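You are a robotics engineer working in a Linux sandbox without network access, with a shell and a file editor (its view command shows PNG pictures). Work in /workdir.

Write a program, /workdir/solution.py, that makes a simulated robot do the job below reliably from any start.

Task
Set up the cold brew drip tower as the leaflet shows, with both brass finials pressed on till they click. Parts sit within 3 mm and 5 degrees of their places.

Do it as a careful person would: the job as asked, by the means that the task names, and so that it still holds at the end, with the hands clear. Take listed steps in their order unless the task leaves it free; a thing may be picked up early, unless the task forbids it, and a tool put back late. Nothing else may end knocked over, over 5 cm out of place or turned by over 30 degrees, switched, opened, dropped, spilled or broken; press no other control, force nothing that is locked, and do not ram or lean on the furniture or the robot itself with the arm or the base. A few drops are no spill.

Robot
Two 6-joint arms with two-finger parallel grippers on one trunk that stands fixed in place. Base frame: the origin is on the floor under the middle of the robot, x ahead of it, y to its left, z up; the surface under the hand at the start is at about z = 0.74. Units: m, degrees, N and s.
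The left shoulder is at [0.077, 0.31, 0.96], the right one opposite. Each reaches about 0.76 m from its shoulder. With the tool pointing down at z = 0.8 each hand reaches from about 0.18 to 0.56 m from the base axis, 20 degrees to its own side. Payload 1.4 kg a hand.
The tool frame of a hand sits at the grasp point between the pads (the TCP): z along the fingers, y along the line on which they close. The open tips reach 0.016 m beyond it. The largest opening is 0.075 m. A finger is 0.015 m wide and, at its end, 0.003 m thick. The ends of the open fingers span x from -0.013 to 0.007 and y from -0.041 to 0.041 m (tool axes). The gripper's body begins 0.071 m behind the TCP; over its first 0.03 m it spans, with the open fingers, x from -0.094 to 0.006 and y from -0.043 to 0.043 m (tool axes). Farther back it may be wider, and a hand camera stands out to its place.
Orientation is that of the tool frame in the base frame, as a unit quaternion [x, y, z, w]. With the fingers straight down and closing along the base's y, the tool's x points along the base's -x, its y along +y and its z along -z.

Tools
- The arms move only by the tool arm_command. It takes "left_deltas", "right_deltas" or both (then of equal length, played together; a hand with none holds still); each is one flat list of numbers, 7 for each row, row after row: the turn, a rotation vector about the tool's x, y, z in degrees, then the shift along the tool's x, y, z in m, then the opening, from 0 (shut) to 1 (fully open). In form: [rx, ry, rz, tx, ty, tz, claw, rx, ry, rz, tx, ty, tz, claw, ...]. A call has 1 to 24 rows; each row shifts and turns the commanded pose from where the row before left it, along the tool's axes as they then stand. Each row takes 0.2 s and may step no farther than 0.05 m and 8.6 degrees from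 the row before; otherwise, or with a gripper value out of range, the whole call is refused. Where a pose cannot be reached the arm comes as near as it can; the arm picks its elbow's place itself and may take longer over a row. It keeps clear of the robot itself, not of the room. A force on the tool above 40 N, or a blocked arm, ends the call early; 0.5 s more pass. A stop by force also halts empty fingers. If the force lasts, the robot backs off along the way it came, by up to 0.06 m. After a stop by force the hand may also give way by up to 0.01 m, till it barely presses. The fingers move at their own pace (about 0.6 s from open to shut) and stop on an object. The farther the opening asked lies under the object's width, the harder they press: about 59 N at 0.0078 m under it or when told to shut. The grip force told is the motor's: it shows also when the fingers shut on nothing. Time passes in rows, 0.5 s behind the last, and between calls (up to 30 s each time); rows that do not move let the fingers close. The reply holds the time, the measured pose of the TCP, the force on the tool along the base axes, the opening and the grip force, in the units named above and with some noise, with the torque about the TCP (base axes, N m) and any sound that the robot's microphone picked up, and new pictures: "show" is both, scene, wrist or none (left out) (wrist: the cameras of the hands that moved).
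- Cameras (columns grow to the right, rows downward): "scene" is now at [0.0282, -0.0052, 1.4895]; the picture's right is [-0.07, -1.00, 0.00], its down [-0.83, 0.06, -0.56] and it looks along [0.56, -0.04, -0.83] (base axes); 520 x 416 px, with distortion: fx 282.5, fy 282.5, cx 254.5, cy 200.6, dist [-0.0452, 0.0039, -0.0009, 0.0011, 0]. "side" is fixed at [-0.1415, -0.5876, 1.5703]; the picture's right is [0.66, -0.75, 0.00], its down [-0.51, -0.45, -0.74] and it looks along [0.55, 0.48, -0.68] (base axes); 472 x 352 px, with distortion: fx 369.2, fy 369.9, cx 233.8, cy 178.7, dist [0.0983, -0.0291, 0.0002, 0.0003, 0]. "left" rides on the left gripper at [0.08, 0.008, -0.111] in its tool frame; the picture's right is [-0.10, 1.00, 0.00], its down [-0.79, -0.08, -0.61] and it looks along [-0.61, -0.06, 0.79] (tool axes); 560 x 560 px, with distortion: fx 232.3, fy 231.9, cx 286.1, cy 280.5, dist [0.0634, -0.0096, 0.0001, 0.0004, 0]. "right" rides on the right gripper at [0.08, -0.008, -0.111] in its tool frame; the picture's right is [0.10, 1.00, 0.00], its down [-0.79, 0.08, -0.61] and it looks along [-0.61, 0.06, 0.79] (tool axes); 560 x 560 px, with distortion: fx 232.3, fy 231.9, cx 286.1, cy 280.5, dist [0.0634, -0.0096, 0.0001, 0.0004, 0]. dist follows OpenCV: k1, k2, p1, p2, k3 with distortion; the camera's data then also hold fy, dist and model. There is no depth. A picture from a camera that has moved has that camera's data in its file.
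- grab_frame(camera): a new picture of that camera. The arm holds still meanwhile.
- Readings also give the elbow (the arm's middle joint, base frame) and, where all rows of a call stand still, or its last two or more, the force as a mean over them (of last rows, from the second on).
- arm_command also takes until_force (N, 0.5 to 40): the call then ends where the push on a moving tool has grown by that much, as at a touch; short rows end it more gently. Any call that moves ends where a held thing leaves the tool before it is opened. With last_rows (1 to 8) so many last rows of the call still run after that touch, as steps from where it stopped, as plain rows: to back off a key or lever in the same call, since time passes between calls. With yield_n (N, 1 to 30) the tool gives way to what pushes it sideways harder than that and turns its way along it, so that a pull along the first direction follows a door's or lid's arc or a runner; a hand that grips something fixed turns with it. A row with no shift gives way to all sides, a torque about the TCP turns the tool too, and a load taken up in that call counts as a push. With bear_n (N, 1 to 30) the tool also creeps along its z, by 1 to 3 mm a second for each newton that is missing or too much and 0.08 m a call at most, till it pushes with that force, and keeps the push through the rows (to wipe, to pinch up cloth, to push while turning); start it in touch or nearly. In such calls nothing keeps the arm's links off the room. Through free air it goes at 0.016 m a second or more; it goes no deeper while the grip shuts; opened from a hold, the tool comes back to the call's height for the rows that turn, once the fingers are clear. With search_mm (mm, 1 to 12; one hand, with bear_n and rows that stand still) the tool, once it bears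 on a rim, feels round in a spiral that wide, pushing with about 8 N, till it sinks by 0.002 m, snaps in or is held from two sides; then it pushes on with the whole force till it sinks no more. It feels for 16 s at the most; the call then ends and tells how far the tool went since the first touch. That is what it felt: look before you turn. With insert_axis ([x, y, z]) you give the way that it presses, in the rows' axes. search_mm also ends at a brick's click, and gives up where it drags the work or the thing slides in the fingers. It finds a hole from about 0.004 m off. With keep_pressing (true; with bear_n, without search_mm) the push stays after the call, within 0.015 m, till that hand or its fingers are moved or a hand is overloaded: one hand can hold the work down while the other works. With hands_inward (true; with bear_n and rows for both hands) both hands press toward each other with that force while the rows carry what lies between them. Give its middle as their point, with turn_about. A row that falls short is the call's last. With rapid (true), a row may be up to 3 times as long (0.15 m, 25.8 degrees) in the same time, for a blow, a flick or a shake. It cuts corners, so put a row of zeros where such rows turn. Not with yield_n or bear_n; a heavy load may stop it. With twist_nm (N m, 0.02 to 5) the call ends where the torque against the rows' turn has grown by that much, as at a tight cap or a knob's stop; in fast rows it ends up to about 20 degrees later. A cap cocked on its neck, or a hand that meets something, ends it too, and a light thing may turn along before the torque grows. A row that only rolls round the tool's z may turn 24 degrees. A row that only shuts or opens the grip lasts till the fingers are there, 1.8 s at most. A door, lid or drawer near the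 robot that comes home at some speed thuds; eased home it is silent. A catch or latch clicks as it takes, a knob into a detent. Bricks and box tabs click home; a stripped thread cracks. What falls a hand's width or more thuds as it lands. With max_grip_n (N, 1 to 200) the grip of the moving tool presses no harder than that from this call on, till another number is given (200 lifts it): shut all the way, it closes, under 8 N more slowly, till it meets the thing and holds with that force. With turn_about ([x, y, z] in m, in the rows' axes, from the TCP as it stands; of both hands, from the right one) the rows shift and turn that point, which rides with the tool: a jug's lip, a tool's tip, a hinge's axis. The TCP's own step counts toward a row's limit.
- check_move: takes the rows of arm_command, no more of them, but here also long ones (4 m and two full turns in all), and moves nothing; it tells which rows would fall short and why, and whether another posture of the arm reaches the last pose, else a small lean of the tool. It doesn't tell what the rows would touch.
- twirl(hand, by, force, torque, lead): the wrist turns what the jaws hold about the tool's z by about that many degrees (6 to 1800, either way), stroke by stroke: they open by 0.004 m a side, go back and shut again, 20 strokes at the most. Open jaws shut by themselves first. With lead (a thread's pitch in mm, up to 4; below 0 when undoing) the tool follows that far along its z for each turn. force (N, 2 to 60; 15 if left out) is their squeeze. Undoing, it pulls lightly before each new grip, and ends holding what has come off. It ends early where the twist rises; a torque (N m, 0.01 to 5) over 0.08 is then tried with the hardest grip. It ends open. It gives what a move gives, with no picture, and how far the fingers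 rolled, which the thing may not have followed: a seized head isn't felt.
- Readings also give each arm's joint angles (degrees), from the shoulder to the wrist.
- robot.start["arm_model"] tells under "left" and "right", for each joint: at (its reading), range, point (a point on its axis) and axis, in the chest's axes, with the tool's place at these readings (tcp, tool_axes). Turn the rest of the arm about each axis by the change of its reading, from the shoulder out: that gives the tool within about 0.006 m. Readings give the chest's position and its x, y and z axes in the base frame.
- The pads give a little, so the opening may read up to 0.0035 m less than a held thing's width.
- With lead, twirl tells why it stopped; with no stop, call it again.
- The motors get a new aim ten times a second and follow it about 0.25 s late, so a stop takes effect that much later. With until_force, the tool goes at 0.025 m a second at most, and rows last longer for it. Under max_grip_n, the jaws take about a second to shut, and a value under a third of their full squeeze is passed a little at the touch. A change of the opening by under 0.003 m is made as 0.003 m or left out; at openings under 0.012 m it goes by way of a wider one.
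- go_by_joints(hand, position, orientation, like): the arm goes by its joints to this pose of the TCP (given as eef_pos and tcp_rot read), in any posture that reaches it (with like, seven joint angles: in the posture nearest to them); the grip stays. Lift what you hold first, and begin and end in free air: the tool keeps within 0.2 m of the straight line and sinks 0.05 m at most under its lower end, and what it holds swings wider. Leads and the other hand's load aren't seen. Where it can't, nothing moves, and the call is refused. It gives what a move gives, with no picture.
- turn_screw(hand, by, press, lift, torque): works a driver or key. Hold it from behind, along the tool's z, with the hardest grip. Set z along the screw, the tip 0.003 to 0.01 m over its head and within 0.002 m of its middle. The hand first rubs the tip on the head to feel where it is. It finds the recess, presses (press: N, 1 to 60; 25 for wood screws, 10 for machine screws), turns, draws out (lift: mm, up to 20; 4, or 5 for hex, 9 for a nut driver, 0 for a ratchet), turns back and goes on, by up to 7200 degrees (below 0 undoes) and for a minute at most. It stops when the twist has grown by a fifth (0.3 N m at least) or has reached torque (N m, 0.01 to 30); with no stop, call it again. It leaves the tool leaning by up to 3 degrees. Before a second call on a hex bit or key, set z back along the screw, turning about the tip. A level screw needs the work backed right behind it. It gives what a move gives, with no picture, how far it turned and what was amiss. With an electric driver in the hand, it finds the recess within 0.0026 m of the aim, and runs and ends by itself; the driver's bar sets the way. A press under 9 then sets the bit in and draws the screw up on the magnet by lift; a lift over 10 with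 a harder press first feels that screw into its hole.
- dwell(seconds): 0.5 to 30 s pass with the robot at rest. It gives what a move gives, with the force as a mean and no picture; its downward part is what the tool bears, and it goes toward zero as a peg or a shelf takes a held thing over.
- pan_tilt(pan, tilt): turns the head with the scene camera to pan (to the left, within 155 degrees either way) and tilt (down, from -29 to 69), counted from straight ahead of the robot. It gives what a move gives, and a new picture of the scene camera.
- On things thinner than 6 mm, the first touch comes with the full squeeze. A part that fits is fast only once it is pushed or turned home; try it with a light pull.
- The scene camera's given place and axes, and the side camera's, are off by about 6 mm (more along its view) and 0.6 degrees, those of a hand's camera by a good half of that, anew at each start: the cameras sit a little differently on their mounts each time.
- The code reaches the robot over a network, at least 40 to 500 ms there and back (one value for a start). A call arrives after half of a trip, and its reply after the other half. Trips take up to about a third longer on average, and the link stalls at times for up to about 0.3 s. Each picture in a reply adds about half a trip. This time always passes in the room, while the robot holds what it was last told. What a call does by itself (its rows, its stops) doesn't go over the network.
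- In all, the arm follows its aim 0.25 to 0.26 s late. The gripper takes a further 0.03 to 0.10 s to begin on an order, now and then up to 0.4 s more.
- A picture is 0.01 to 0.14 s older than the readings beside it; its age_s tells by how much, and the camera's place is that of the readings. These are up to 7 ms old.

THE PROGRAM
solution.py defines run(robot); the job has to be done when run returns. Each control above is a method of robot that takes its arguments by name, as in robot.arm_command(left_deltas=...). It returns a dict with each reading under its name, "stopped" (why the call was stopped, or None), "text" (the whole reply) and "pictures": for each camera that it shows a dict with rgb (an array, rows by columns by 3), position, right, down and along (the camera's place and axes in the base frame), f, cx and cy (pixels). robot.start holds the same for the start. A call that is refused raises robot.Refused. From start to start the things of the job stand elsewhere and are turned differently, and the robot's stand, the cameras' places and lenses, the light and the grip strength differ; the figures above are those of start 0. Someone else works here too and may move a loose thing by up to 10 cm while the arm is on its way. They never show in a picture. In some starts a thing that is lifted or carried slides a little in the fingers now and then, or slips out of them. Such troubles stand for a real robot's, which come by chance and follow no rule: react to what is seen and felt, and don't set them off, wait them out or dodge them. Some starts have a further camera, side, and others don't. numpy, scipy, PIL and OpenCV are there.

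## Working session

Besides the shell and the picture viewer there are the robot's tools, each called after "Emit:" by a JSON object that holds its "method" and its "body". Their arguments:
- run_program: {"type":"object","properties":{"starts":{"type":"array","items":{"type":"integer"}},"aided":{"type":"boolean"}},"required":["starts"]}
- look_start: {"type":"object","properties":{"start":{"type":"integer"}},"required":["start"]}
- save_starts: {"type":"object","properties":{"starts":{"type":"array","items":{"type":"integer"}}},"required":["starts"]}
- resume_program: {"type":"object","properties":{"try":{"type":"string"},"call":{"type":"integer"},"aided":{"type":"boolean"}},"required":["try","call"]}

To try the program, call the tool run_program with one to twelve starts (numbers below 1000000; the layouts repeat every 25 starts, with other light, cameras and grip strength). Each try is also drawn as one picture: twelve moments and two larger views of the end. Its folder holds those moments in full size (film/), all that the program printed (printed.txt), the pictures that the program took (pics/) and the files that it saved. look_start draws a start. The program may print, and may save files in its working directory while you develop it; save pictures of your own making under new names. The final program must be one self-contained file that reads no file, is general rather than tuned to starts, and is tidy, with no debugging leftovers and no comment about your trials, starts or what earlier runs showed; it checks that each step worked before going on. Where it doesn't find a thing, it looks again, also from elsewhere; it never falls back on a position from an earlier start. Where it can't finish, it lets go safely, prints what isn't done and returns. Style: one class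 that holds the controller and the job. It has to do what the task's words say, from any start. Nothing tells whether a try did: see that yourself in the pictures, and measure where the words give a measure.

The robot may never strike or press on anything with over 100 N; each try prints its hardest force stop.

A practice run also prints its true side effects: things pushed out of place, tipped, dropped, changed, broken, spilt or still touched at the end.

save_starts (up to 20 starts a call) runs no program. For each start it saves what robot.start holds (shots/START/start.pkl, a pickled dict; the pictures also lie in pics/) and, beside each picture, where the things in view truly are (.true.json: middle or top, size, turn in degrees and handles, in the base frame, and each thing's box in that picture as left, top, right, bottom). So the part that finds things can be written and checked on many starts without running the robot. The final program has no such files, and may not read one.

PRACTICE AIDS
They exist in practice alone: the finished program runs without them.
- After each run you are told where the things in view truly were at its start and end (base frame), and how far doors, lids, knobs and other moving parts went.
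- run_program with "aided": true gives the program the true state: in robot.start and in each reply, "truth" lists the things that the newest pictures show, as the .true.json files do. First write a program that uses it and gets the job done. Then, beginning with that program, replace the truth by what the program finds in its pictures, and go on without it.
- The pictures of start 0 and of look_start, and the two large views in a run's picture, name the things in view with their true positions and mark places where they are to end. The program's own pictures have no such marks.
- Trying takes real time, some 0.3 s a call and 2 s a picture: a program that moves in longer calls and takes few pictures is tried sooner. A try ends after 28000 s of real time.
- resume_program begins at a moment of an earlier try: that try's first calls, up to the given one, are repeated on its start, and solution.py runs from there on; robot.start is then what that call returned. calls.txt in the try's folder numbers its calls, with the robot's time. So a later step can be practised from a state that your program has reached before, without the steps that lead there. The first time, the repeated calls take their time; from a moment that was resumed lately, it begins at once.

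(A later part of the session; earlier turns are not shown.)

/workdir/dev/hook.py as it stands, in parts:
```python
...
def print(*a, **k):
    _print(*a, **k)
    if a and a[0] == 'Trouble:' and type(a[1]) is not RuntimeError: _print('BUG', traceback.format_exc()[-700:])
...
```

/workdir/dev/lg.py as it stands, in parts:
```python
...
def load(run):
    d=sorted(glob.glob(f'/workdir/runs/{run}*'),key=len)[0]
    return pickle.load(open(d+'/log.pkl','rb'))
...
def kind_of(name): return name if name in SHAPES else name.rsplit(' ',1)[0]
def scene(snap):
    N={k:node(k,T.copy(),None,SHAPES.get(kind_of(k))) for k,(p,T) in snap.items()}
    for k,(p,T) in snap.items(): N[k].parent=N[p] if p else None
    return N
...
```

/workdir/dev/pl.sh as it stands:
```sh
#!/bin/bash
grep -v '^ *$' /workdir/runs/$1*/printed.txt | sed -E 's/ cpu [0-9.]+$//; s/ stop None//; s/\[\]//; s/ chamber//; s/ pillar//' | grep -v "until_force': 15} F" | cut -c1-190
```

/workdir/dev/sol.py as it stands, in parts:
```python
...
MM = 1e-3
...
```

Emit:
{"method": "run_program", "body": {"starts": [75,76,77,78,79,80,81,83,84,85,86,87], "aided": true}}

```text
start 75: the program ran to its end; ended at 749 s after 444 calls; force stops 0; side effects: none; picture: runs/024_start75/film.png
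truly, at the start (base frame, m): drip tower base middle [0.432, -0.017, 0.758], turned -90.0 degrees; long pillar middle [0.562, 0.321, 0.812], turned -92.0 degrees; long pillar middle [0.56, 0.261, 0.812], turned -92.0 degrees; holder plate middle [0.349, 0.24, 0.761], turned -92.0 degrees; short pillar middle [0.557, 0.201, 0.8], turned -92.0 degrees; short pillar middle [0.555, 0.141, 0.8], turned -92.0 degrees; holder plate middle [0.464, 0.235, 0.761], turned -92.0 degrees; small carafe middle [0.513, -0.346, 0.786], turned -94.0 degrees; grounds chamber middle [0.427, -0.215, 0.774], turned -94.0 degrees; stem filter middle [0.421, -0.3, 0.783], turned -94.0 degrees; water chamber middle [0.522, -0.227, 0.803], turned -94.0 degrees; chamber lid middle [0.416, -0.383, 0.76], turned -94.0 degrees; brass finial middle [0.35, -0.25, 0.758], turned -94.0 degrees; brass finial middle [0.344, -0.33, 0.758], turned -94.0 degrees; tower frame tray middle [0.444, 0.236, 0.748], turned -92.0 degrees; tower glass tray middle [0.442, -0.296, 0.762], turned -94.0 degrees
truly, at the end (base frame, m): drip tower base middle [0.432, -0.017, 0.758], turned -90.0 degrees; long pillar middle [0.432, 0.057, 0.83], turned -130.0 degrees; long pillar middle [0.433, -0.093, 0.83], turned -141.0 degrees; holder plate middle [0.432, -0.017, 0.982], turned -90.0 degrees; short pillar middle [0.433, -0.092, 0.943], turned -132.0 degrees; short pillar middle [0.432, 0.057, 0.943], turned -106.0 degrees; holder plate middle [0.432, -0.017, 0.882], turned -90.0 degrees; small carafe middle [0.433, -0.017, 0.804], turned -46.0 degrees; grounds chamber middle [0.433, -0.017, 0.891], turned -70.0 degrees; stem filter middle [0.432, -0.017, 0.904], turned -60.0 degrees; water chamber middle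 [0.432, -0.018, 1.006], turned -59.0 degrees; chamber lid middle [0.431, -0.018, 1.072], turned -46.0 degrees; brass finial middle [0.432, 0.057, 1.002], turned -80.0 degrees; brass finial middle [0.433, -0.092, 1.002], turned -56.0 degrees; tower glass tray middle [0.441, -0.296, 0.762], turned -94.0 degrees; tower frame tray middle [0.443, 0.236, 0.748], turned -92.0 degrees

start 76: the program ran to its end; ended at 708 s after 442 calls; force stops 0; side effects: none; picture: runs/024_start76/film.png
truly, at the start (base frame, m): drip tower base middle [0.477, -0.085, 0.758], turned -81.0 degrees; long pillar middle [0.559, 0.266, 0.812], turned -95.0 degrees; long pillar middle [0.554, 0.206, 0.812], turned -95.0 degrees; holder plate middle [0.342, 0.196, 0.761], turned -95.0 degrees; short pillar middle [0.548, 0.146, 0.8], turned -95.0 degrees; short pillar middle [0.543, 0.087, 0.8], turned -95.0 degrees; holder plate middle [0.456, 0.185, 0.761], turned -95.0 degrees; small carafe middle [0.545, -0.388, 0.786], turned -90.0 degrees; grounds chamber middle [0.451, -0.262, 0.774], turned -90.0 degrees; stem filter middle [0.45, -0.347, 0.783], turned -90.0 degrees; water chamber middle [0.546, -0.268, 0.803], turned -90.0 degrees; chamber lid middle [0.45, -0.43, 0.76], turned -90.0 degrees; brass finial middle [0.376, -0.301, 0.758], turned -90.0 degrees; brass finial middle [0.375, -0.381, 0.758], turned -90.0 degrees; tower frame tray middle [0.437, 0.187, 0.748], turned -95.0 degrees; tower glass tray middle [0.47, -0.342, 0.762], turned -90.0 degrees
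truly, at the end (base frame, m): drip tower base middle [0.477, -0.085, 0.758], turned -81.0 degrees; long pillar middle [0.489, -0.158, 0.83], turned -139.0 degrees; long pillar middle [0.465, -0.01, 0.83], turned -128.0 degrees; holder plate middle [0.477, -0.084, 0.982], turned -81.0 degrees; short pillar middle [0.488, -0.158, 0.943], turned -127.0 degrees; short pillar middle [0.465, -0.01, 0.943], turned -109.0 degrees; holder plate middle [0.477, -0.084, 0.882], turned -81.0 degrees; small carafe middle [0.478, -0.084, 0.804], turned -48.0 degrees; grounds chamber middle [0.477, -0.084, 0.891], turned -64.0 degrees; stem filter middle [0.478, -0.084, 0.904], turned -53.0 degrees; water chamber middle [0.477, -0.084, 1.006], turned -69.0 degrees; chamber lid middle [0.476, -0.084, 1.072], turned -46.0 degrees; brass finial middle [0.488, -0.158, 1.002], turned -69.0 degrees; brass finial middle [0.465, -0.01, 1.002], turned -43.0 degrees; tower glass tray middle [0.47, -0.342, 0.762], turned -90.0 degrees; tower frame tray middle [0.436, 0.187, 0.748], turned -95.0 degrees

start 77: the program ran to its end; ended at 686 s after 459 calls; force stops 0; side effects: none; picture: runs/024_start77/film.png
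truly, at the start (base frame, m): drip tower base middle [0.523, 0.03, 0.758], turned -88.0 degrees; long pillar middle [0.622, 0.367, 0.812], turned -90.0 degrees; long pillar middle [0.622, 0.307, 0.812], turned -90.0 degrees; holder plate middle [0.412, 0.279, 0.761], turned -90.0 degrees; short pillar middle [0.621, 0.247, 0.8], turned -90.0 degrees; short pillar middle [0.621, 0.187, 0.8], turned -90.0 degrees; holder plate middle [0.527, 0.278, 0.761], turned -90.0 degrees; small carafe middle [0.575, -0.285, 0.786], turned -90.0 degrees; grounds chamber middle [0.48, -0.16, 0.774], turned -90.0 degrees; stem filter middle [0.48, -0.245, 0.783], turned -90.0 degrees; water chamber middle [0.575, -0.165, 0.803], turned -90.0 degrees; chamber lid middle [0.48, -0.328, 0.76], turned -90.0 degrees; brass finial middle [0.405, -0.2, 0.758], turned -90.0 degrees; brass finial middle [0.405, -0.28, 0.758], turned -90.0 degrees; tower glass tray middle [0.5, -0.24, 0.762], turned -90.0 degrees; tower frame tray middle [0.507, 0.278, 0.748], turned -90.0 degrees
truly, at the end (base frame, m): drip tower base middle [0.523, 0.03, 0.758], turned -88.0 degrees; long pillar middle [0.521, 0.105, 0.83], turned -129.0 degrees; long pillar middle [0.525, -0.045, 0.83], turned -132.0 degrees; holder plate middle [0.523, 0.029, 0.982], turned -89.0 degrees; short pillar middle [0.525, -0.045, 0.943], turned -121.0 degrees; short pillar middle [0.521, 0.104, 0.943], turned -110.0 degrees; holder plate middle [0.523, 0.029, 0.882], turned -88.0 degrees; small carafe middle [0.524, 0.03, 0.804], turned -57.0 degrees; grounds chamber middle [0.523, 0.029, 0.891], turned -79.0 degrees; stem filter middle [0.523, 0.029, 0.904], turned -62.0 degrees; water chamber middle [0.522, 0.029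, 1.006], turned -70.0 degrees; chamber lid middle [0.522, 0.03, 1.072], turned -59.0 degrees; brass finial middle [0.521, 0.104, 1.002], turned -51.0 degrees; brass finial middle [0.525, -0.045, 1.002], turned -58.0 degrees; tower frame tray middle [0.506, 0.278, 0.748], turned -90.0 degrees; tower glass tray middle [0.499, -0.24, 0.762], turned -90.0 degrees

start 78: the program ran to its end; ended at 763 s after 479 calls; force stops 0; side effects: none; picture: runs/024_start78/film.png
truly, at the start (base frame, m): drip tower base middle [0.468, -0.078, 0.758], turned -89.0 degrees; long pillar middle [0.548, 0.275, 0.812], turned -89.0 degrees; long pillar middle [0.549, 0.215, 0.812], turned -89.0 degrees; holder plate middle [0.34, 0.181, 0.761], turned -89.0 degrees; short pillar middle [0.55, 0.155, 0.8], turned -89.0 degrees; short pillar middle [0.552, 0.095, 0.8], turned -89.0 degrees; holder plate middle [0.455, 0.183, 0.761], turned -89.0 degrees; small carafe middle [0.546, -0.377, 0.786], turned -83.0 degrees; grounds chamber middle [0.438, -0.264, 0.774], turned -83.0 degrees; stem filter middle [0.447, -0.348, 0.783], turned -83.0 degrees; water chamber middle [0.533, -0.258, 0.803], turned -83.0 degrees; chamber lid middle [0.457, -0.431, 0.76], turned -83.0 degrees; brass finial middle [0.368, -0.312, 0.758], turned -83.0 degrees; brass finial middle [0.377, -0.392, 0.758], turned -83.0 degrees; tower frame tray middle [0.435, 0.183, 0.748], turned -89.0 degrees; tower glass tray middle [0.467, -0.341, 0.762], turned -83.0 degrees
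truly, at the end (base frame, m): drip tower base middle [0.468, -0.078, 0.758], turned -89.0 degrees; long pillar middle [0.469, -0.153, 0.83], turned -132.0 degrees; long pillar middle [0.466, -0.003, 0.83], turned -120.0 degrees; holder plate middle [0.468, -0.078, 0.982], turned -89.0 degrees; short pillar middle [0.469, -0.153, 0.943], turned -119.0 degrees; short pillar middle [0.467, -0.004, 0.943], turned -104.0 degrees; holder plate middle [0.467, -0.078, 0.882], turned -89.0 degrees; small carafe middle [0.467, -0.078, 0.804], turned -55.0 degrees; grounds chamber middle [0.467, -0.078, 0.891], turned -60.0 degrees; stem filter middle [0.466, -0.078, 0.904], turned -48.0 degrees; water chamber middle [0.469, -0.078, 1.006], turned -64.0 degrees; chamber lid middle [0.468, -0.077, 1.072], turned -30.0 degrees; brass finial middle [0.469, -0.153, 1.002], turned -58.0 degrees; brass finial middle [0.467, -0.004, 1.002], turned -31.0 degrees; tower glass tray middle [0.466, -0.341, 0.762], turned -83.0 degrees; tower frame tray middle [0.435, 0.183, 0.748], turned -89.0 degrees

start 79: the program ran to its end; ended at 652 s after 439 calls; force stops 0; side effects: none; picture: runs/024_start79/film.png
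truly, at the start (base frame, m): drip tower base middle [0.505, 0.074, 0.758], turned -90.0 degrees; long pillar middle [0.599, 0.429, 0.812], turned -89.0 degrees; long pillar middle [0.601, 0.369, 0.812], turned -89.0 degrees; holder plate middle [0.392, 0.334, 0.761], turned -89.0 degrees; short pillar middle [0.602, 0.309, 0.8], turned -89.0 degrees; short pillar middle [0.604, 0.249, 0.8], turned -89.0 degrees; holder plate middle [0.507, 0.337, 0.761], turned -89.0 degrees; small carafe middle [0.592, -0.227, 0.786], turned -89.0 degrees; grounds chamber middle [0.495, -0.104, 0.774], turned -89.0 degrees; stem filter middle [0.497, -0.189, 0.783], turned -89.0 degrees; water chamber middle [0.59, -0.107, 0.803], turned -89.0 degrees; chamber lid middle [0.498, -0.272, 0.76], turned -89.0 degrees; brass finial middle [0.421, -0.145, 0.758], turned -89.0 degrees; brass finial middle [0.422, -0.225, 0.758], turned -89.0 degrees; tower frame tray middle [0.487, 0.336, 0.748], turned -89.0 degrees; tower glass tray middle [0.517, -0.183, 0.762], turned -89.0 degrees
truly, at the end (base frame, m): drip tower base middle [0.505, 0.074, 0.758], turned -90.0 degrees; long pillar middle [0.506, 0.149, 0.83], turned -124.0 degrees; long pillar middle [0.504, -0.001, 0.83], turned -128.0 degrees; holder plate middle [0.505, 0.074, 0.982], turned -90.0 degrees; short pillar middle [0.505, -0.001, 0.943], turned -123.0 degrees; short pillar middle [0.506, 0.149, 0.943], turned -105.0 degrees; holder plate middle [0.505, 0.075, 0.882], turned -90.0 degrees; small carafe middle [0.505, 0.074, 0.804], turned -54.0 degrees; grounds chamber middle [0.504, 0.075, 0.891], turned -70.0 degrees; stem filter middle [0.504, 0.074, 0.904], turned -68.0 degrees; water chamber middle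 [0.505, 0.075, 1.006], turned -67.0 degrees; chamber lid middle [0.504, 0.075, 1.072], turned -55.0 degrees; brass finial middle [0.505, -0.001, 1.002], turned -71.0 degrees; brass finial middle [0.506, 0.149, 1.002], turned -55.0 degrees; tower frame tray middle [0.487, 0.336, 0.748], turned -89.0 degrees; tower glass tray middle [0.516, -0.183, 0.762], turned -89.0 degrees

start 80: the program ran to its end; ended at 613 s after 424 calls; force stops 0; side effects: none; picture: runs/024_start80/film.png
truly, at the start (base frame, m): drip tower base middle [0.449, -0.017, 0.758], turned -91.0 degrees; long pillar middle [0.569, 0.332, 0.812], turned -89.0 degrees; long pillar middle [0.57, 0.272, 0.812], turned -89.0 degrees; holder plate middle [0.361, 0.237, 0.761], turned -89.0 degrees; short pillar middle [0.571, 0.212, 0.8], turned -89.0 degrees; short pillar middle [0.573, 0.152, 0.8], turned -89.0 degrees; holder plate middle [0.476, 0.239, 0.761], turned -89.0 degrees; small carafe middle [0.525, -0.335, 0.786], turned -90.0 degrees; grounds chamber middle [0.43, -0.21, 0.774], turned -90.0 degrees; stem filter middle [0.43, -0.295, 0.783], turned -90.0 degrees; water chamber middle [0.525, -0.215, 0.803], turned -90.0 degrees; chamber lid middle [0.43, -0.378, 0.76], turned -90.0 degrees; brass finial middle [0.355, -0.25, 0.758], turned -90.0 degrees; brass finial middle [0.355, -0.33, 0.758], turned -90.0 degrees; tower glass tray middle [0.45, -0.29, 0.762], turned -90.0 degrees; tower frame tray middle [0.456, 0.239, 0.748], turned -89.0 degrees
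truly, at the end (base frame, m): drip tower base middle [0.449, -0.017, 0.758], turned -91.0 degrees; long pillar middle [0.448, -0.092, 0.83], turned -132.0 degrees; long pillar middle [0.45, 0.058, 0.83], turned -114.0 degrees; holder plate middle [0.449, -0.016, 0.982], turned -91.0 degrees; short pillar middle [0.449, -0.092, 0.943], turned -121.0 degrees; short pillar middle [0.45, 0.058, 0.943], turned -108.0 degrees; holder plate middle [0.449, -0.017, 0.882], turned -90.0 degrees; small carafe middle [0.449, -0.016, 0.804], turned -42.0 degrees; grounds chamber middle [0.449, -0.017, 0.891], turned -65.0 degrees; stem filter middle [0.449, -0.016, 0.904], turned -56.0 degrees; water chamber middle [0.449, -0.017, 1.006], turned -61.0 degrees; chamber lid middle [0.448, -0.017, 1.072], turned -37.0 degrees; brass finial middle [0.45, 0.058, 1.002], turned -74.0 degrees; brass finial middle [0.449, -0.092, 1.002], turned -55.0 degrees; tower glass tray middle [0.45, -0.29, 0.762], turned -90.0 degrees; tower frame tray middle [0.456, 0.239, 0.748], turned -89.0 degrees

start 81: the program ran to its end; ended at 701 s after 441 calls; force stops 0; side effects: none; picture: runs/024_start81/film.png
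truly, at the start (base frame, m): drip tower base middle [0.501, 0.061, 0.758], turned -91.0 degrees; long pillar middle [0.612, 0.424, 0.812], turned -88.0 degrees; long pillar middle [0.614, 0.364, 0.812], turned -88.0 degrees; holder plate middle [0.405, 0.327, 0.761], turned -88.0 degrees; short pillar middle [0.616, 0.304, 0.8], turned -88.0 degrees; short pillar middle [0.618, 0.244, 0.8], turned -88.0 degrees; holder plate middle [0.52, 0.331, 0.761], turned -88.0 degrees; small carafe middle [0.572, -0.242, 0.786], turned -91.0 degrees; grounds chamber middle [0.479, -0.115, 0.774], turned -91.0 degrees; stem filter middle [0.477, -0.2, 0.783], turned -91.0 degrees; water chamber middle [0.574, -0.122, 0.803], turned -91.0 degrees; chamber lid middle [0.476, -0.283, 0.76], turned -91.0 degrees; brass finial middle [0.403, -0.154, 0.758], turned -91.0 degrees; brass finial middle [0.402, -0.234, 0.758], turned -91.0 degrees; tower frame tray middle [0.5, 0.33, 0.748], turned -88.0 degrees; tower glass tray middle [0.497, -0.195, 0.762], turned -91.0 degrees
truly, at the end (base frame, m): drip tower base middle [0.501, 0.061, 0.758], turned -91.0 degrees; long pillar middle [0.504, 0.136, 0.83], turned -123.0 degrees; long pillar middle [0.499, -0.013, 0.83], turned -131.0 degrees; holder plate middle [0.502, 0.062, 0.982], turned -92.0 degrees; short pillar middle [0.499, -0.013, 0.943], turned -116.0 degrees; short pillar middle [0.504, 0.136, 0.943], turned -107.0 degrees; holder plate middle [0.501, 0.062, 0.882], turned -92.0 degrees; small carafe middle [0.501, 0.062, 0.804], turned -57.0 degrees; grounds chamber middle [0.501, 0.062, 0.891], turned -75.0 degrees; stem filter middle [0.501, 0.062, 0.904], turned -65.0 degrees; water chamber middle [0.502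, 0.063, 1.006], turned -72.0 degrees; chamber lid middle [0.501, 0.063, 1.072], turned -61.0 degrees; brass finial middle [0.499, -0.013, 1.002], turned -79.0 degrees; brass finial middle [0.504, 0.136, 1.002], turned -56.0 degrees; tower frame tray middle [0.5, 0.33, 0.748], turned -88.0 degrees; tower glass tray middle [0.497, -0.196, 0.762], turned -91.0 degrees

start 83: the program ran to its end; ended at 683 s after 426 calls; force stops 0; side effects: none; picture: runs/024_start83/film.png
truly, at the start (base frame, m): drip tower base middle [0.479, 0.072, 0.758], turned -100.0 degrees; long pillar middle [0.605, 0.422, 0.812], turned -92.0 degrees; long pillar middle [0.603, 0.362, 0.812], turned -92.0 degrees; holder plate middle [0.392, 0.34, 0.761], turned -92.0 degrees; short pillar middle [0.601, 0.302, 0.8], turned -92.0 degrees; short pillar middle [0.599, 0.242, 0.8], turned -92.0 degrees; holder plate middle [0.507, 0.336, 0.761], turned -92.0 degrees; small carafe middle [0.575, -0.235, 0.786], turned -90.0 degrees; grounds chamber middle [0.48, -0.11, 0.774], turned -90.0 degrees; stem filter middle [0.48, -0.195, 0.783], turned -90.0 degrees; water chamber middle [0.575, -0.115, 0.803], turned -90.0 degrees; chamber lid middle [0.48, -0.278, 0.76], turned -90.0 degrees; brass finial middle [0.405, -0.15, 0.758], turned -90.0 degrees; brass finial middle [0.405, -0.23, 0.758], turned -90.0 degrees; tower frame tray middle [0.487, 0.336, 0.748], turned -92.0 degrees; tower glass tray middle [0.5, -0.19, 0.762], turned -90.0 degrees
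truly, at the end (base frame, m): drip tower base middle [0.48, 0.072, 0.758], turned -100.0 degrees; long pillar middle [0.493, 0.146, 0.83], turned -120.0 degrees; long pillar middle [0.466, -0.002, 0.83], turned -131.0 degrees; holder plate middle [0.48, 0.072, 0.982], turned -100.0 degrees; short pillar middle [0.467, -0.002, 0.943], turned -134.0 degrees; short pillar middle [0.493, 0.146, 0.943], turned -107.0 degrees; holder plate middle [0.48, 0.073, 0.882], turned -100.0 degrees; small carafe middle [0.48, 0.073, 0.804], turned -61.0 degrees; grounds chamber middle [0.48, 0.072, 0.891], turned -67.0 degrees; stem filter middle [0.481, 0.072, 0.904], turned -67.0 degrees; water chamber middle [0.48, 0.072, 1.006], turned -70.0 degrees; chamber lid middle [0.48, 0.072, 1.072], turned -56.0 degrees; brass finial middle [0.493, 0.146, 1.002], turned -55.0 degrees; brass finial middle [0.467, -0.002, 1.002], turned -63.0 degrees; tower frame tray middle [0.487, 0.336, 0.748], turned -92.0 degrees; tower glass tray middle [0.499, -0.19, 0.762], turned -90.0 degrees

start 84: the program ran to its end; ended at 777 s after 432 calls; force stops 0; side effects: none; picture: runs/024_start84/film.png
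truly, at the start (base frame, m): drip tower base middle [0.424, -0.125, 0.758], turned -91.0 degrees; long pillar middle [0.573, 0.216, 0.812], turned -96.0 degrees; long pillar middle [0.567, 0.156, 0.812], turned -96.0 degrees; holder plate middle [0.355, 0.148, 0.761], turned -96.0 degrees; short pillar middle [0.561, 0.097, 0.8], turned -96.0 degrees; short pillar middle [0.555, 0.037, 0.8], turned -96.0 degrees; holder plate middle [0.469, 0.136, 0.761], turned -96.0 degrees; small carafe middle [0.543, -0.426, 0.786], turned -88.0 degrees; grounds chamber middle [0.444, -0.304, 0.774], turned -88.0 degrees; stem filter middle [0.447, -0.389, 0.783], turned -88.0 degrees; water chamber middle [0.539, -0.306, 0.803], turned -88.0 degrees; chamber lid middle [0.45, -0.472, 0.76], turned -88.0 degrees; brass finial middle [0.37, -0.346, 0.758], turned -88.0 degrees; brass finial middle [0.373, -0.426, 0.758], turned -88.0 degrees; tower glass tray middle [0.467, -0.383, 0.762], turned -88.0 degrees; tower frame tray middle [0.45, 0.138, 0.748], turned -96.0 degrees
truly, at the end (base frame, m): drip tower base middle [0.424, -0.125, 0.758], turned -91.0 degrees; long pillar middle [0.424, -0.2, 0.83], turned -140.0 degrees; long pillar middle [0.425, -0.05, 0.83], turned -119.0 degrees; holder plate middle [0.424, -0.125, 0.982], turned -90.0 degrees; short pillar middle [0.424, -0.2, 0.943], turned -120.0 degrees; short pillar middle [0.425, -0.05, 0.943], turned -111.0 degrees; holder plate middle [0.424, -0.126, 0.882], turned -90.0 degrees; small carafe middle [0.425, -0.125, 0.804], turned -45.0 degrees; grounds chamber middle [0.425, -0.125, 0.891], turned -58.0 degrees; stem filter middle [0.425, -0.125, 0.904], turned -46.0 degrees; water chamber middle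 [0.424, -0.126, 1.006], turned -55.0 degrees; chamber lid middle [0.423, -0.126, 1.072], turned -41.0 degrees; brass finial middle [0.425, -0.05, 1.002], turned -43.0 degrees; brass finial middle [0.424, -0.2, 1.002], turned -47.0 degrees; tower glass tray middle [0.466, -0.383, 0.762], turned -88.0 degrees; tower frame tray middle [0.449, 0.138, 0.748], turned -96.0 degrees

start 85: the program ran to its end; ended at 748 s after 486 calls; force stops 0; side effects: none; picture: runs/024_start85/film.png
truly, at the start (base frame, m): drip tower base middle [0.443, -0.031, 0.758], turned -87.0 degrees; long pillar middle [0.558, 0.328, 0.812], turned -86.0 degrees; long pillar middle [0.562, 0.268, 0.812], turned -86.0 degrees; holder plate middle [0.355, 0.224, 0.761], turned -86.0 degrees; short pillar middle [0.566, 0.208, 0.8], turned -86.0 degrees; short pillar middle [0.57, 0.148, 0.8], turned -86.0 degrees; holder plate middle [0.469, 0.232, 0.761], turned -86.0 degrees; small carafe middle [0.515, -0.339, 0.786], turned -91.0 degrees; grounds chamber middle [0.423, -0.212, 0.774], turned -91.0 degrees; stem filter middle [0.421, -0.296, 0.783], turned -91.0 degrees; water chamber middle [0.518, -0.219, 0.803], turned -91.0 degrees; chamber lid middle [0.419, -0.379, 0.76], turned -91.0 degrees; brass finial middle [0.347, -0.25, 0.758], turned -91.0 degrees; brass finial middle [0.345, -0.33, 0.758], turned -91.0 degrees; tower glass tray middle [0.441, -0.292, 0.762], turned -91.0 degrees; tower frame tray middle [0.449, 0.23, 0.748], turned -86.0 degrees
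truly, at the end (base frame, m): drip tower base middle [0.443, -0.031, 0.758], turned -87.0 degrees; long pillar middle [0.446, -0.106, 0.83], turned -135.0 degrees; long pillar middle [0.44, 0.044, 0.83], turned -119.0 degrees; holder plate middle [0.444, -0.031, 0.982], turned -87.0 degrees; short pillar middle [0.447, -0.106, 0.943], turned -128.0 degrees; short pillar middle [0.44, 0.044, 0.943], turned -106.0 degrees; holder plate middle [0.443, -0.031, 0.882], turned -87.0 degrees; small carafe middle [0.443, -0.03, 0.804], turned -52.0 degrees; grounds chamber middle [0.443, -0.031, 0.891], turned -71.0 degrees; stem filter middle [0.443, -0.031, 0.904], turned -69.0 degrees; water chamber middle [0.445, -0.031, 1.006], turned -69.0 degrees; chamber lid middle [0.444, -0.03, 1.072], turned -46.0 degrees; brass finial middle [0.44, 0.044, 1.002], turned -74.0 degrees; brass finial middle [0.447, -0.106, 1.002], turned -49.0 degrees; tower glass tray middle [0.441, -0.292, 0.762], turned -91.0 degrees; tower frame tray middle [0.449, 0.23, 0.748], turned -86.0 degrees

start 86: the program ran to its end; ended at 849 s after 455 calls; force stops 0; side effects: none; picture: runs/024_start86/film.png
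truly, at the start (base frame, m): drip tower base middle [0.427, -0.078, 0.758], turned -88.0 degrees; long pillar middle [0.52, 0.28, 0.812], turned -89.0 degrees; long pillar middle [0.521, 0.22, 0.812], turned -89.0 degrees; holder plate middle [0.311, 0.186, 0.761], turned -89.0 degrees; short pillar middle [0.522, 0.16, 0.8], turned -89.0 degrees; short pillar middle [0.523, 0.1, 0.8], turned -89.0 degrees; holder plate middle [0.426, 0.188, 0.761], turned -89.0 degrees; small carafe middle [0.481, -0.392, 0.786], turned -92.0 degrees; grounds chamber middle [0.391, -0.263, 0.774], turned -92.0 degrees; stem filter middle [0.387, -0.348, 0.783], turned -92.0 degrees; water chamber middle [0.485, -0.272, 0.803], turned -92.0 degrees; chamber lid middle [0.384, -0.431, 0.76], turned -92.0 degrees; brass finial middle [0.314, -0.3, 0.758], turned -92.0 degrees; brass finial middle [0.311, -0.38, 0.758], turned -92.0 degrees; tower glass tray middle [0.407, -0.344, 0.762], turned -92.0 degrees; tower frame tray middle [0.406, 0.188, 0.748], turned -89.0 degrees
truly, at the end (base frame, m): drip tower base middle [0.427, -0.078, 0.758], turned -88.0 degrees; long pillar middle [0.43, -0.153, 0.83], turned -138.0 degrees; long pillar middle [0.424, -0.003, 0.83], turned -119.0 degrees; holder plate middle [0.427, -0.078, 0.982], turned -88.0 degrees; short pillar middle [0.43, -0.153, 0.943], turned -120.0 degrees; short pillar middle [0.424, -0.003, 0.943], turned -107.0 degrees; holder plate middle [0.428, -0.077, 0.882], turned -88.0 degrees; small carafe middle [0.427, -0.077, 0.804], turned -50.0 degrees; grounds chamber middle [0.428, -0.077, 0.891], turned -63.0 degrees; stem filter middle [0.429, -0.076, 0.904], turned -56.0 degrees; water chamber middle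 [0.428, -0.079, 1.006], turned -63.0 degrees; chamber lid middle [0.428, -0.078, 1.072], turned -42.0 degrees; brass finial middle [0.43, -0.153, 1.002], turned -91.0 degrees; brass finial middle [0.424, -0.003, 1.002], turned -4.0 degrees; tower glass tray middle [0.407, -0.344, 0.762], turned -92.0 degrees; tower frame tray middle [0.406, 0.188, 0.748], turned -89.0 degrees

start 87: the program ran to its end; ended at 758 s after 441 calls; force stops 0; side effects: none; picture: runs/024_start87/film.png
truly, at the start (base frame, m): drip tower base middle [0.487, -0.025, 0.758], turned -91.0 degrees; long pillar middle [0.615, 0.32, 0.812], turned -90.0 degrees; long pillar middle [0.615, 0.26, 0.812], turned -90.0 degrees; holder plate middle [0.405, 0.23, 0.761], turned -90.0 degrees; short pillar middle [0.615, 0.2, 0.8], turned -90.0 degrees; short pillar middle [0.615, 0.14, 0.8], turned -90.0 degrees; holder plate middle [0.52, 0.23, 0.761], turned -90.0 degrees; small carafe middle [0.593, -0.343, 0.786], turned -94.0 degrees; grounds chamber middle [0.507, -0.212, 0.774], turned -94.0 degrees; stem filter middle [0.501, -0.297, 0.783], turned -94.0 degrees; water chamber middle [0.601, -0.223, 0.803], turned -94.0 degrees; chamber lid middle [0.495, -0.379, 0.76], turned -94.0 degrees; brass finial middle [0.429, -0.247, 0.758], turned -94.0 degrees; brass finial middle [0.424, -0.326, 0.758], turned -94.0 degrees; tower frame tray middle [0.5, 0.23, 0.748], turned -90.0 degrees; tower glass tray middle [0.521, -0.293, 0.762], turned -94.0 degrees
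truly, at the end (base frame, m): drip tower base middle [0.487, -0.025, 0.758], turned -91.0 degrees; long pillar middle [0.486, -0.1, 0.83], turned -133.0 degrees; long pillar middle [0.489, 0.05, 0.83], turned -116.0 degrees; holder plate middle [0.488, -0.025, 0.982], turned -91.0 degrees; short pillar middle [0.486, -0.1, 0.943], turned -121.0 degrees; short pillar middle [0.489, 0.05, 0.943], turned -101.0 degrees; holder plate middle [0.487, -0.025, 0.882], turned -91.0 degrees; small carafe middle [0.488, -0.024, 0.804], turned -57.0 degrees; grounds chamber middle [0.488, -0.025, 0.891], turned -73.0 degrees; stem filter middle [0.488, -0.024, 0.904], turned -68.0 degrees; water chamber middle [0.488, -0.024, 1.006], turned -76.0 degrees; chamber lid middle [0.487, -0.025, 1.072], turned -57.0 degrees; brass finial middle [0.489, 0.05, 1.002], turned -63.0 degrees; brass finial middle [0.486, -0.1, 1.002], turned -58.0 degrees; tower frame tray middle [0.5, 0.23, 0.748], turned -90.0 degrees; tower glass tray middle [0.521, -0.293, 0.762], turned -94.0 degrees
```

```bash
cd /workdir; python3 dev/sumry.py 024 | cut -c1-200; cat /tmp/rand_pillar.txt | tail -30; ls runs/024_start75
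```

```text
024_start75  caR40:10 loL45:10 loL50:11 plL28:14 grR40:15 fiR40:21 shL45:11 shL45:12 plL28:12 fiR40:11 fiR30:12 waR50:10 liR40:12 snaps 2
024_start76  caR40:10 loL45:11 loL50:11 plL30:11 grR40:12 fiR40:21 shL50:12 shL45:11 plR22:11 fiR45:14 fiR45:13 waR50:11 liR40:12 snaps 2
      #401 water chamber 9 slid [-1.4  0.5 -0.4] [-0.3 -2.8  0.3]
024_start77  caR40:10 loL45:12 loL50:11 plL28:11 grR40:4 grR55:13 fiR45:18 shL45:12 shL45:12 plL35:12 fiL45:13 fiR45:11 waR55:17 liR55:10 snaps 2
     #135 Trouble: the grounds chamber is not where it should be
        search 264 candidates worth 0.67 mean 0.71 cpu 10 448 -173 745
      FOUND #143 grounds chamber 7 at 449 -173 774 tilt 0 top toward 39 worth 0.67 seated False | true ([0.45, -0.166, 0.774], 0, -91.0) rel -1 1 0
      #408 water chamber 9 slid [-1.1 -0.7 -0.2] [-0.2 -2.   0.2]
      #410 water chamber 9 slid [1.1 0.7 0.1] [ 0.3  2.  -0.3]
      #424 water chamber 9 slid [1.3 0.5 0.2] [0.  2.4 0. ]
024_start78  caR40:4 caR55:11 loL45:12 loL50:10 plL28:5 plL35:11 grR40:16 fiR40:19 shL50:12 shL45:13 plL35:12 fiR45:12 fiR40:13 waR50:11 liR40:12 snaps 2
     #16 Trouble: the carafe is not where it should be
        search 212 candidates worth 0.75 mean 0.80 cpu 7 541 -343 743
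      FOUND #23 carafe 6 at 541 -343 786 tilt 0 top toward 112 worth 0.75 seated False | true ([0.542, -0.347, 0.786], 0, -84.0) rel 3 2 -0
     #121 Trouble: the left arm was stopped: stopped in row 4 (left hand): the held thing left the tool; the commanded pose is now the measured one
        search 34 candidates worth 0.77 mean 0.79 cpu 4 451 185 756
      FOUND #132 plate 5 at 451 185 761 tilt 0 top toward -146 worth 0.77 seated False | true ([0.456, 0.182, 0.761], 0, -88.0) rel -2 1 -0
      #36 carafe 6 slid [0.9 0.2 0.1] [-0.   2.2  0.1]
      #174 grounds chamber 7 slid [13.6 -0.  14.8] [-0.   0.6 -0. ]
      #261 short pillar 2 slid [-0.1 -0.   0. ] [ 0.1 -2.3 -0.1]
      #292 short pillar 3 slid [-0.1 -0.1  0. ] [ 0.1 -2.9 -0.1]
      #330 plate 4 slid [ 0.5 -0.   0.3] [-0.3 -2.8 -0. ]
024_start79  caR40:11 loL45:10 loL50:10 plL28:14 grR40:14 fiR45:19 shL45:10 shL45:11 plL28:12 fiL45:12 fiR45:12 waR55:11 liR55:12 snaps 2
024_start80  caR40:9 loL45:10 loL50:11 plL28:11 grR40:12 fiR40:19 shL45:12 shL45:10 plL28:12 fiR40:11 fiR35:15 waR50:11 liR40:9 snaps 2
024_start81  caR40:10 loL45:10 loL50:12 plL28:13 grR40:12 fiR45:18 shL45:13 shL45:11 plL28:11 fiL45:16 fiR45:12 waR55:11 liR55:10 snaps 2
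024_start83  caR40:10 loL50:10 loL50:12 plL30:13 grR40:12 fiR40:18 shL45:12 shL45:10 plL28:11 fiL45:13 fiR45:11 waR55:11 liR50:9 snaps 2
      #313 finial 11 slid [2.2 0.  1.5] [-0.   0.2  0. ]
024_start84  caR40:9 loL45:12 loL50:11 plL28:12 grR40:13 fiR40:18 shL50:10 shL45:9 plL38:12 fiR45:14 fiR45:14 waR50:11 liR40:10 snaps 2
024_start85  caR40:10 loL45:10 loL50:11 plL28:13 grR40:15 fiR40:7 fiR25:6 fiR55:17 shL45:15 shL45:9 plL30:11 fiR40:15 fiR40:11 waR50:12 liR40:9 snaps 2
     #182 Trouble: the right arm was stopped: stopped in row 1 (right hand): the held thing left the tool; the commanded pose is now the measured one
        search 30 candidates worth 0.78 mean 0.86 cpu 1 428 -296 744
      FOUND #194 filter 8 at 428 -296 783 tilt 0 top toward 156 worth 0.78 seated False | true ([0.42, -0.296, 0.783], 0, -104.0) rel -1 -0 0
     #207 Trouble: the right arm was stopped: stopped in row 6 (right hand): the held thing left the tool; the commanded pose is now the measured one
        search 56 candidates worth 0.75 mean 0.82 cpu 2 412 -260 744
      FOUND #218 filter 8 at 412 -260 783 tilt 0 top toward 136 worth 0.75 seated False | true ([0.405, -0.26, 0.783], 0, -96.0) rel -2 -1 0
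      #53 long pillar 0 slid [-0.1 -0.   0. ] [ 0.  -2.8 -0. ]
      #181 filter 8 slid [17.3 -0.3 19.1] [ 0.1 -0.3 -0. ]
      #443 water chamber 9 slid [10.   1.1  8.5] [ 0.6 -0.  -0.7]
024_start86  caR40:9 loL45:11 loL50:10 plL28:14 grR40:14 fiR40:20 shL45:10 shL45:9 plR18:15 fiR40:14 fiR25:16 waR50:17 liR40:9 snaps 2
      #361 finial 11 slid [ 3.2 -0.  -1.9] [ -0.1 -13.1   0. ]
024_start87  caR40:12 loL45:12 loL50:11 plL28:12 grR40:12 fiR40:19 shL45:9 shL45:9 plL35:13 fiR45:13 fiR45:12 waR50:13 liR45:13 snaps 2
27 L0 short pillar 3 [476. 308. 778.] tilt 90 to -66: L90:35>seat 8s
28 L16 short pillar 2 [506.  87. 767.] tilt 98 to 28: L90:31>seat 3s
29 L23 long pillar 1 [412. 237. 778.] tilt 90 to 8: L110:38>rest16 L65:12>seat 27s
30 L2 long pillar 1 [657. 338. 762.] tilt 94 to 28: short pillar 2 L45:0>rest2 plate 5 L35:23>rest26 L140:81>rest20 R65:18>seat 66s
32 L21 long pillar 1 [589. 263. 755.] tilt 86 to 125: L55:32>seat 6s
33 L21 long pillar 1 [637. 281. 763.] tilt 94 to -60: L140:70>rest21 L75:18>seat 30s
34 L1 long pillar 0 [575. 319. 752.] tilt 90 to 98: L90:53>rest18 L55:13>seat 30s
35 L2 long pillar 0 [833. 308. 752.] tilt 90 to -179: NONE 23s
36 L9 long pillar 0 [581. 181. 760.] tilt 94 to -19: L130:52>rest15 L60:10>seat 21s
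37 L3 short pillar 2 [564. 135. 765.] tilt 98 to 49: L100:33>seat 5s
38 L6 long pillar 1 [585. 180. 753.] tilt 86 to 84: L-90:77>rest27 R85:21>seat 18s
39 L24 short pillar 3 [581. 112. 756.] tilt 90 to 90: L75:35>seat 6s
40 L14 short pillar 2 [646. 231. 752.] tilt 90 to 4: L130:42>rest15 L65:11>seat 18s
41 L16 short pillar 2 [530.  36. 765.] tilt 98 to -43: R-80:88>seat 4s
42 L2 short pillar 3 [644. 186. 759.] tilt 82 to -131: L90:59>seat 7s
43 L12 short pillar 3 [623.  97. 759.] tilt 94 to -41: L130:51>rest18 L85:17>seat 19s
44 L16 long pillar 1 [447. 229. 756.] tilt 86 to 160: L-50:51>seat 5s
45 L23 short pillar 3 [557. 106. 760.] tilt 94 to -63: L110:48>rest16 L65:11>seat 31s
46 L12 short pillar 2 [575. 130. 757.] tilt 86 to -161: L-60:54>seat 4s
47 L2 short pillar 2 [675. 305. 752.] tilt 90 to 24: L130:53>rest21 L90:16>seat 18s
48 L3 long pillar 1 [492. 213. 778.] tilt 90 to -172: L-40:36>seat [back -9] 4s
50 L19 short pillar 2 [728. 178. 753.] tilt 86 to 167: L-40:37>seat 2s
52 L24 short pillar 2 [601.  90. 759.] tilt 94 to 14: L130:50>rest18 L65:12>seat 26s
53 L18 long pillar 1 [497. 231. 762.] tilt 94 to 100: L90:32>seat 12s
54 L7 long pillar 0 [642. 358. 762.] tilt 94 to 20: L130:47>rest19 L70:14>seat 20s
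56 L9 short pillar 3 [525.   1. 764.] tilt 98 to -74: R70:34>seat 5s
57 L1 short pillar 3 [537. 109. 756.] tilt 74 to 129: L-30:32>rest5 L50:0>seat 20s
58 L12 long pillar 0 [636. 454. 755.] tilt 86 to -105: L65:28>seat 5s
59 L19 short pillar 3 [543. 223. 757.] tilt 86 to -54: L90:26>seat 4s
bad 5 of 60
calls.txt
film
film.png
log.pkl
pics
printed.txt
solution.py
state10.pkl
state132.pkl
state170.pkl
state220.pkl
state250.pkl
state281.pkl
state313.pkl
state346.pkl
state38.pkl
state381.pkl
state409.pkl
state442.pkl
state66.pkl
state96.pkl
```

```bash
cd /workdir; cat > dev/offs.py <<'E'
import sys; sys.path.insert(0,'/workdir/dev')
from lg import *
rows={}
for run in [r.split('/')[-1] for a in sys.argv[1:] for r in sorted(glob.glob(f'/workdir/runs/{a}*'))]:
    L=load(run); l=[l for l in L if l['type']=='look'][-1]; N=scene(l['after']); s=run+' '
    tr=[l for l in L if l['type']=='head'][-1]['truth']
    for k,n in sorted(N.items(),key=lambda kv:kv[1].local[2,3]):
        if n.parent is N['base']:
            y=n.local[1,3]; d=(n.local[:2,3]-[0,round(y/0.075)*0.075])/MM
            key=kind_of(k)+'%d'%round(n.local[2,3]*100); rows.setdefault(key,[]).append(d); s+=f' {k[:3]} {np.hypot(*d):.1f}'
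    print(s)
for k,v in rows.items():
    v=np.array(v); print(k,len(v),'mean',v.mean(0),'sd',v.std(0),'max %.1f'%np.hypot(*v.T).max())
E
python3 dev/offs.py 024; python3 - <<'E'
import sys; sys.path.insert(0,'/workdir/dev')
from lg import *
L=load('024_start86'); print([l for l in L if l['type']=='head'][-1]['truth'][:3])
E
```

```text
024_start75  lon 0.1 lon 0.1 car 0.5 gro 0.7 fil 0.8 pla 0.7 sho 0.2 sho 0.5 wat 0.8 pla 0.2 fin 0.5 fin 0.5 lid 1.7
024_start76  lon 0.3 lon 0.1 car 0.5 gro 1.3 fil 1.4 pla 0.1 sho 0.1 sho 0.3 wat 0.5 pla 0.3 fin 0.3 fin 0.3 lid 1.3
024_start77  lon 0.0 lon 0.1 car 1.2 gro 0.1 fil 0.6 pla 0.1 sho 0.3 sho 0.3 wat 1.2 pla 0.0 fin 0.4 fin 0.7 lid 2.1
024_start78  lon 0.4 lon 0.0 car 0.2 gro 0.4 fil 1.5 pla 0.1 sho 0.3 sho 0.3 wat 0.3 pla 0.1 fin 0.2 fin 0.2 lid 1.3
024_start79  lon 0.2 lon 0.0 car 0.5 gro 1.4 fil 1.2 pla 0.2 sho 0.4 sho 0.3 wat 1.2 pla 0.1 fin 0.4 fin 0.5 lid 1.9
024_start80  lon 0.1 car 0.5 lon 1.4 gro 0.5 fil 1.1 pla 0.7 sho 0.3 sho 0.2 wat 0.4 pla 0.3 fin 0.5 fin 0.6 lid 1.4
024_start81  lon 0.3 lon 0.1 car 0.8 gro 1.0 fil 0.9 pla 0.1 sho 0.2 sho 0.1 wat 0.3 pla 0.1 fin 0.1 fin 0.2 lid 1.1
024_start83  lon 0.1 lon 0.2 car 0.5 gro 0.5 fil 1.4 pla 0.1 sho 0.4 sho 0.2 wat 0.5 pla 0.5 fin 0.3 fin 0.8 lid 0.9
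024_start84  lon 0.1 lon 0.1 car 0.4 gro 0.9 fil 0.9 pla 0.6 sho 0.3 sho 0.6 wat 1.4 pla 0.3 fin 0.6 fin 0.5 lid 2.2
024_start85  car 0.7 lon 0.4 lon 0.0 gro 0.8 fil 0.5 pla 0.7 sho 0.0 sho 0.4 wat 0.4 pla 0.3 fin 0.0 fin 0.3 lid 0.8
024_start86  lon 0.1 car 0.3 lon 0.6 gro 1.4 fil 2.3 pla 0.3 sho 0.1 sho 0.4 wat 0.8 pla 0.2 fin 0.3 fin 0.4 lid 0.7
024_start87  lon 0.6 lon 0.1 car 0.5 gro 1.9 fil 1.0 pla 0.1 sho 0.2 sho 0.2 wat 0.6 pla 0.2 fin 0.3 fin 0.4 lid 1.5
long pillar2 24 mean [-0.  0.] sd [0.2 0.3] max 1.4
carafe2 12 mean [0.1 0.2] sd [0.4 0.4] max 1.2
grounds chamber12 12 mean [0.4 0.4] sd [0.6 0.7] max 1.9
filter13 6 mean [0.8 0.8] sd [0.7 0.4] max 2.3
plate14 12 mean [-0.2 -0. ] sd [0.3 0.2] max 0.7
short pillar15 24 mean [0.1 0. ] sd [0.2 0.2] max 0.6
water chamber21 12 mean [-0.4 -0.1] sd [0.5 0.5] max 1.4
plate24 12 mean [-0. -0.] sd [0.2 0.2] max 0.5
finial25 24 mean [0.3 0. ] sd [0.2 0.2] max 0.8
lid32 12 mean [-1.2 -0.5] sd [0.5 0.4] max 2.2
filter12 6 mean [-0.6  0. ] sd [0.5 0.6] max 1.5
[{'name': 'drip tower base', 'centre': [0.427, -0.078, 0.758], 'size': [0.2, 0.125, 0.036], 'yaw': -88.0, 'tilt': 0, 'foot_top_z': [0.74, 0.776]}, {'name': 'long pillar', 'centre': [0.43, -0.153, 0.83], 'size': [0.024, 0.024, 0.137], 'yaw': -138.0, 'tilt': 0, 'foot_top_z': [0.762, 0.899]}, {'name': 'long pillar', 'centre': [0.424, -0.003, 0.83], 'size': [0.024, 0.024, 0.137], 'yaw': -119.0, 'tilt': 0, 'foot_top_z': [0.762, 0.899]}]
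```

```bash
cd /workdir; dev/pl.sh 024_start86 | sed -n '/PLAN.*grounds/,/PLAN.*short/p' | cut -c1-170 | grep -v "max_grip\|{} F" | head -50
```

```text
PLAN #131 t258.8 grounds 7 right pitch 40 at 0 0 50 az 3->32 to seat cost 0.4
 #133 look r scene 0.71 dhand -0.2 0.0 0.5 grounds 7 m 0.56/171
 #135 look r scene 0.73 dhand 0.7 0.1 0.3 grounds 7 m 0.54/164
 #137 look r scene 0.68 dhand 0.8 -0.0 -0.1 grounds 7 m 0.57/184
 #141 look r scene 0.74 dhand -0.6 1.1 -0.2 grounds 7 m 0.67/143 slid -0.8 -0.4 0.3 -0.1 -1.0 0.1
 #144 look r scene 0.69 dhand 0.0 3.2 -0.1 grounds 7 m 0.67/145 slid 0.5 0.3 0.5 -0.1 1.4 0.0 at -1.4 0.4 182.3 tilt 1.8 1.6 | true mid 0 1 foot 181 tilt 1
 #146 look r scene 0.72 dhand 0.6 -0.7 0.0 grounds 7 m 0.66/144 slid -0.1 0.1 0.0 -0.1 -0.1 0.1 at 0.4 -0.8 149.4 tilt -0.3 -0.5 | true mid 1 -1 foot 148 tilt 1
 #148 look r scene 0.69 dhand -0.1 0.5 -0.6 grounds 7 m 0.65/143 slid -0.0 -0.0 0.0 0.1 -0.1 -0.1 at 0.1 1.7 150.3 tilt -0.4 -0.1 | true mid 1 1 foot 149 tilt 1
 #150 look r scene 0.71 dhand 0.6 0.0 -0.0 grounds 7 m 0.65/144 slid -0.0 -0.1 0.0 -0.0 -0.0 0.0 at -0.6 1.3 149.9 tilt 0.1 0.1 | true mid 0 1 foot 149 tilt 1
 #152 look r scene 0.68 dhand -0.3 -0.4 0.2 grounds 7 m 0.70/111 slid 0.3 0.2 -0.1 -0.1 0.4 0.1 at -1.5 1.3 140.3 tilt 0.3 0.1 | true mid 0 1 foot 140 tilt 1
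 #154 look r scene 0.69 dhand -0.3 0.0 -0.2 grounds 7 m 0.70/107 slid 0.0 -0.3 -0.0 0.2 0.1 -0.2 at -1.3 0.8 132.9 tilt 0.1 0.3 | true mid 0 1 foot 132 tilt 1
 #156 look r scene 0.69 dhand -0.6 -0.3 0.0 grounds 7 m 0.73/100 slid -0.0 0.3 0.0 -0.1 -0.1 0.1 at -0.7 1.6 128.2 tilt -0.3 -0.0 | true mid 1 2 foot 127 tilt 1
 #158 look r scene 0.67 dhand -0.7 0.2 -0.0 grounds 7 m 0.73/106 slid 0.1 -0.2 -0.0 0.1 0.1 -0.1 at 0.2 1.7 123.0 tilt -0.5 0.2 | true mid 3 3 foot 122 tilt 1
 #160 look r scene 0.68 dhand 0.5 1.0 0.2 grounds 7 m 0.73/105 slid 0.0 0.0 0.0 -0.0 0.0 0.0 at 0.1 1.6 122.1 tilt 0.1 0.1 | true mid 2 2 foot 121 tilt 1
 #165 look r scene 0.68 dhand 0.2 0.4 0.1 grounds 7 m 0.65/123 at 0.3 2.0 120.8 tilt 0.3 0.3 | true mid 0 1 foot 121 tilt 0
REVIEW #165 lost 
PLAN #167 t322.4 filter 8 right pitch 40 at 0 0 71 az -3->32 to seat cost 2.1
 #169 look r scene 0.72 dhand 0.1 0.3 -0.3 filter 8 m 0.80/116
 #171 look r scene 0.70 dhand 0.3 1.7 0.1 filter 8 m 0.79/117
 #173 look r scene 0.73 dhand -0.0 0.5 -0.0 filter 8 m 0.80/133
 #177 look r scene 0.69 dhand -0.4 -0.2 -0.4 filter 8 m 0.83/121 slid 0.0 0.1 -0.5 0.0 -0.3 -0.0
 #180 look r scene 0.59 dhand 1.2 1.9 0.4 filter 8 m 0.80/121 slid -0.0 0.2 -0.0 0.0 0.1 -0.1 at -0.4 0.5 219.2 tilt 0.2 0.6 | true mid -0 -1 foot 218 tilt 0
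 #182 look r scene 0.64 dhand 0.2 -0.3 -0.1 filter 8 m 0.82/121 slid 0.0 0.0 -0.0 0.0 0.1 -0.0 at 0.7 3.9 186.5 tilt -0.0 0.2 | true mid 1 3 foot 185 tilt 0
 #184 look r scene 0.64 dhand -0.0 -0.1 0.3 filter 8 m 0.82/121 slid -0.0 -0.0 -0.0 -0.0 0.0 0.0 at 1.1 1.1 186.1 tilt -0.1 0.1 | true mid 2 -0 foot 185 tilt 1
 #186 look r scene 0.64 dhand 0.3 0.1 0.1 filter 8 m 0.82/121 slid 0.1 0.0 0.0 0.0 -0.1 -0.0 at 0.9 3.0 187.0 tilt -0.1 0.1 | true mid 2 2 foot 186 tilt 0
 #188 look r scene 0.63 dhand 0.0 -0.2 0.1 filter 8 m 0.81/121 slid -0.0 0.0 -0.0 0.0 0.1 -0.0 at 0.5 1.6 184.9 tilt 0.3 -0.2 | true mid 1 -0 foot 184 tilt 1
 #190 look r scene 0.64 dhand -0.7 -0.3 0.1 filter 8 m 0.84/121 slid 0.0 -0.0 -0.0 -0.0 -0.1 0.0 at -0.1 2.9 177.5 tilt 0.1 -0.2 | true mid 1 2 foot 176 tilt 1
 #192 look r scene 0.67 dhand 0.4 0.7 -0.1 filter 8 m 0.71/60 slid -0.0 -0.0 0.0 -0.1 -0.5 0.1 at 1.0 3.6 171.9 tilt -0.3 -0.7 | true mid 1 2 foot 171 tilt 1
 #194 look r scene 0.68 dhand -0.1 -0.5 -0.4 filter 8 m 0.69/54 slid 0.0 -0.1 0.0 -0.0 0.1 0.0 at 0.0 1.8 165.6 tilt -0.3 -0.0 | true mid 0 1 foot 165 tilt 0
 #196 look r scene 0.68 dhand -0.1 0.5 0.1 filter 8 m 0.72/50 slid -0.0 -0.0 -0.0 -0.0 0.1 0.0 at 0.7 2.2 159.9 tilt -0.1 0.1 | true mid 1 1 foot 159 tilt 0
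 #198 look r scene 0.68 dhand 0.3 -0.6 -0.0 filter 8 m 0.77/44 slid -0.0 0.0 -0.0 0.0 0.1 -0.0 at -0.2 1.7 154.8 tilt 0.1 0.2 | true mid 0 1 foot 154 tilt 0
 #200 look r scene 0.68 dhand -1.3 1.0 0.3 filter 8 m 0.73/40 slid -0.0 -0.0 -0.0 -0.1 0.1 0.1 at 1.1 3.8 149.7 tilt -0.1 -0.2 | true mid 2 3 foot 149 tilt 0
 #202 look r scene 0.68 dhand -0.3 0.2 -0.2 filter 8 m 0.73/34 slid 0.0 0.1 0.0 0.0 0.0 -0.0 at 0.3 3.2 143.9 tilt -0.1 -0.0 | true mid 1 2 foot 143 tilt 0
 #204 look r scene 0.68 dhand -0.0 -0.3 -0.1 filter 8 m 0.75/28 slid -0.0 0.0 -0.0 0.1 0.0 -0.1 at 0.0 2.2 137.4 tilt 0.2 0.1 | true mid 1 2 foot 136 tilt 1
 #206 look r scene 0.70 dhand 2.0 -0.9 -0.1 filter 8 m 0.79/22 slid -0.0 -0.2 -0.0 0.1 0.1 -0.1 at 1.4 1.6 130.7 tilt 0.1 0.0 | true mid 2 1 foot 130 tilt 0
 #208 look r scene 0.69 dhand -0.1 -0.2 -0.2 filter 8 m 0.79/16 slid 0.1 -0.0 0.0 0.0 -0.1 -0.0 at 1.1 1.2 125.7 tilt -0.1 -0.0 | true mid 1 1 foot 125 tilt 0
 #213 look r scene 0.67 dhand -1.3 1.7 0.3 filter 8 m 0.79/29 at 1.6 2.3 125.0 tilt 0.0 0.0 | true mid 1 1 foot 125 tilt 0
REVIEW #213 lost 
PLAN #215 t399.7 short 2 left pitch 45 at 0 0 58 az -16->-47 to seat cost 0.0
```

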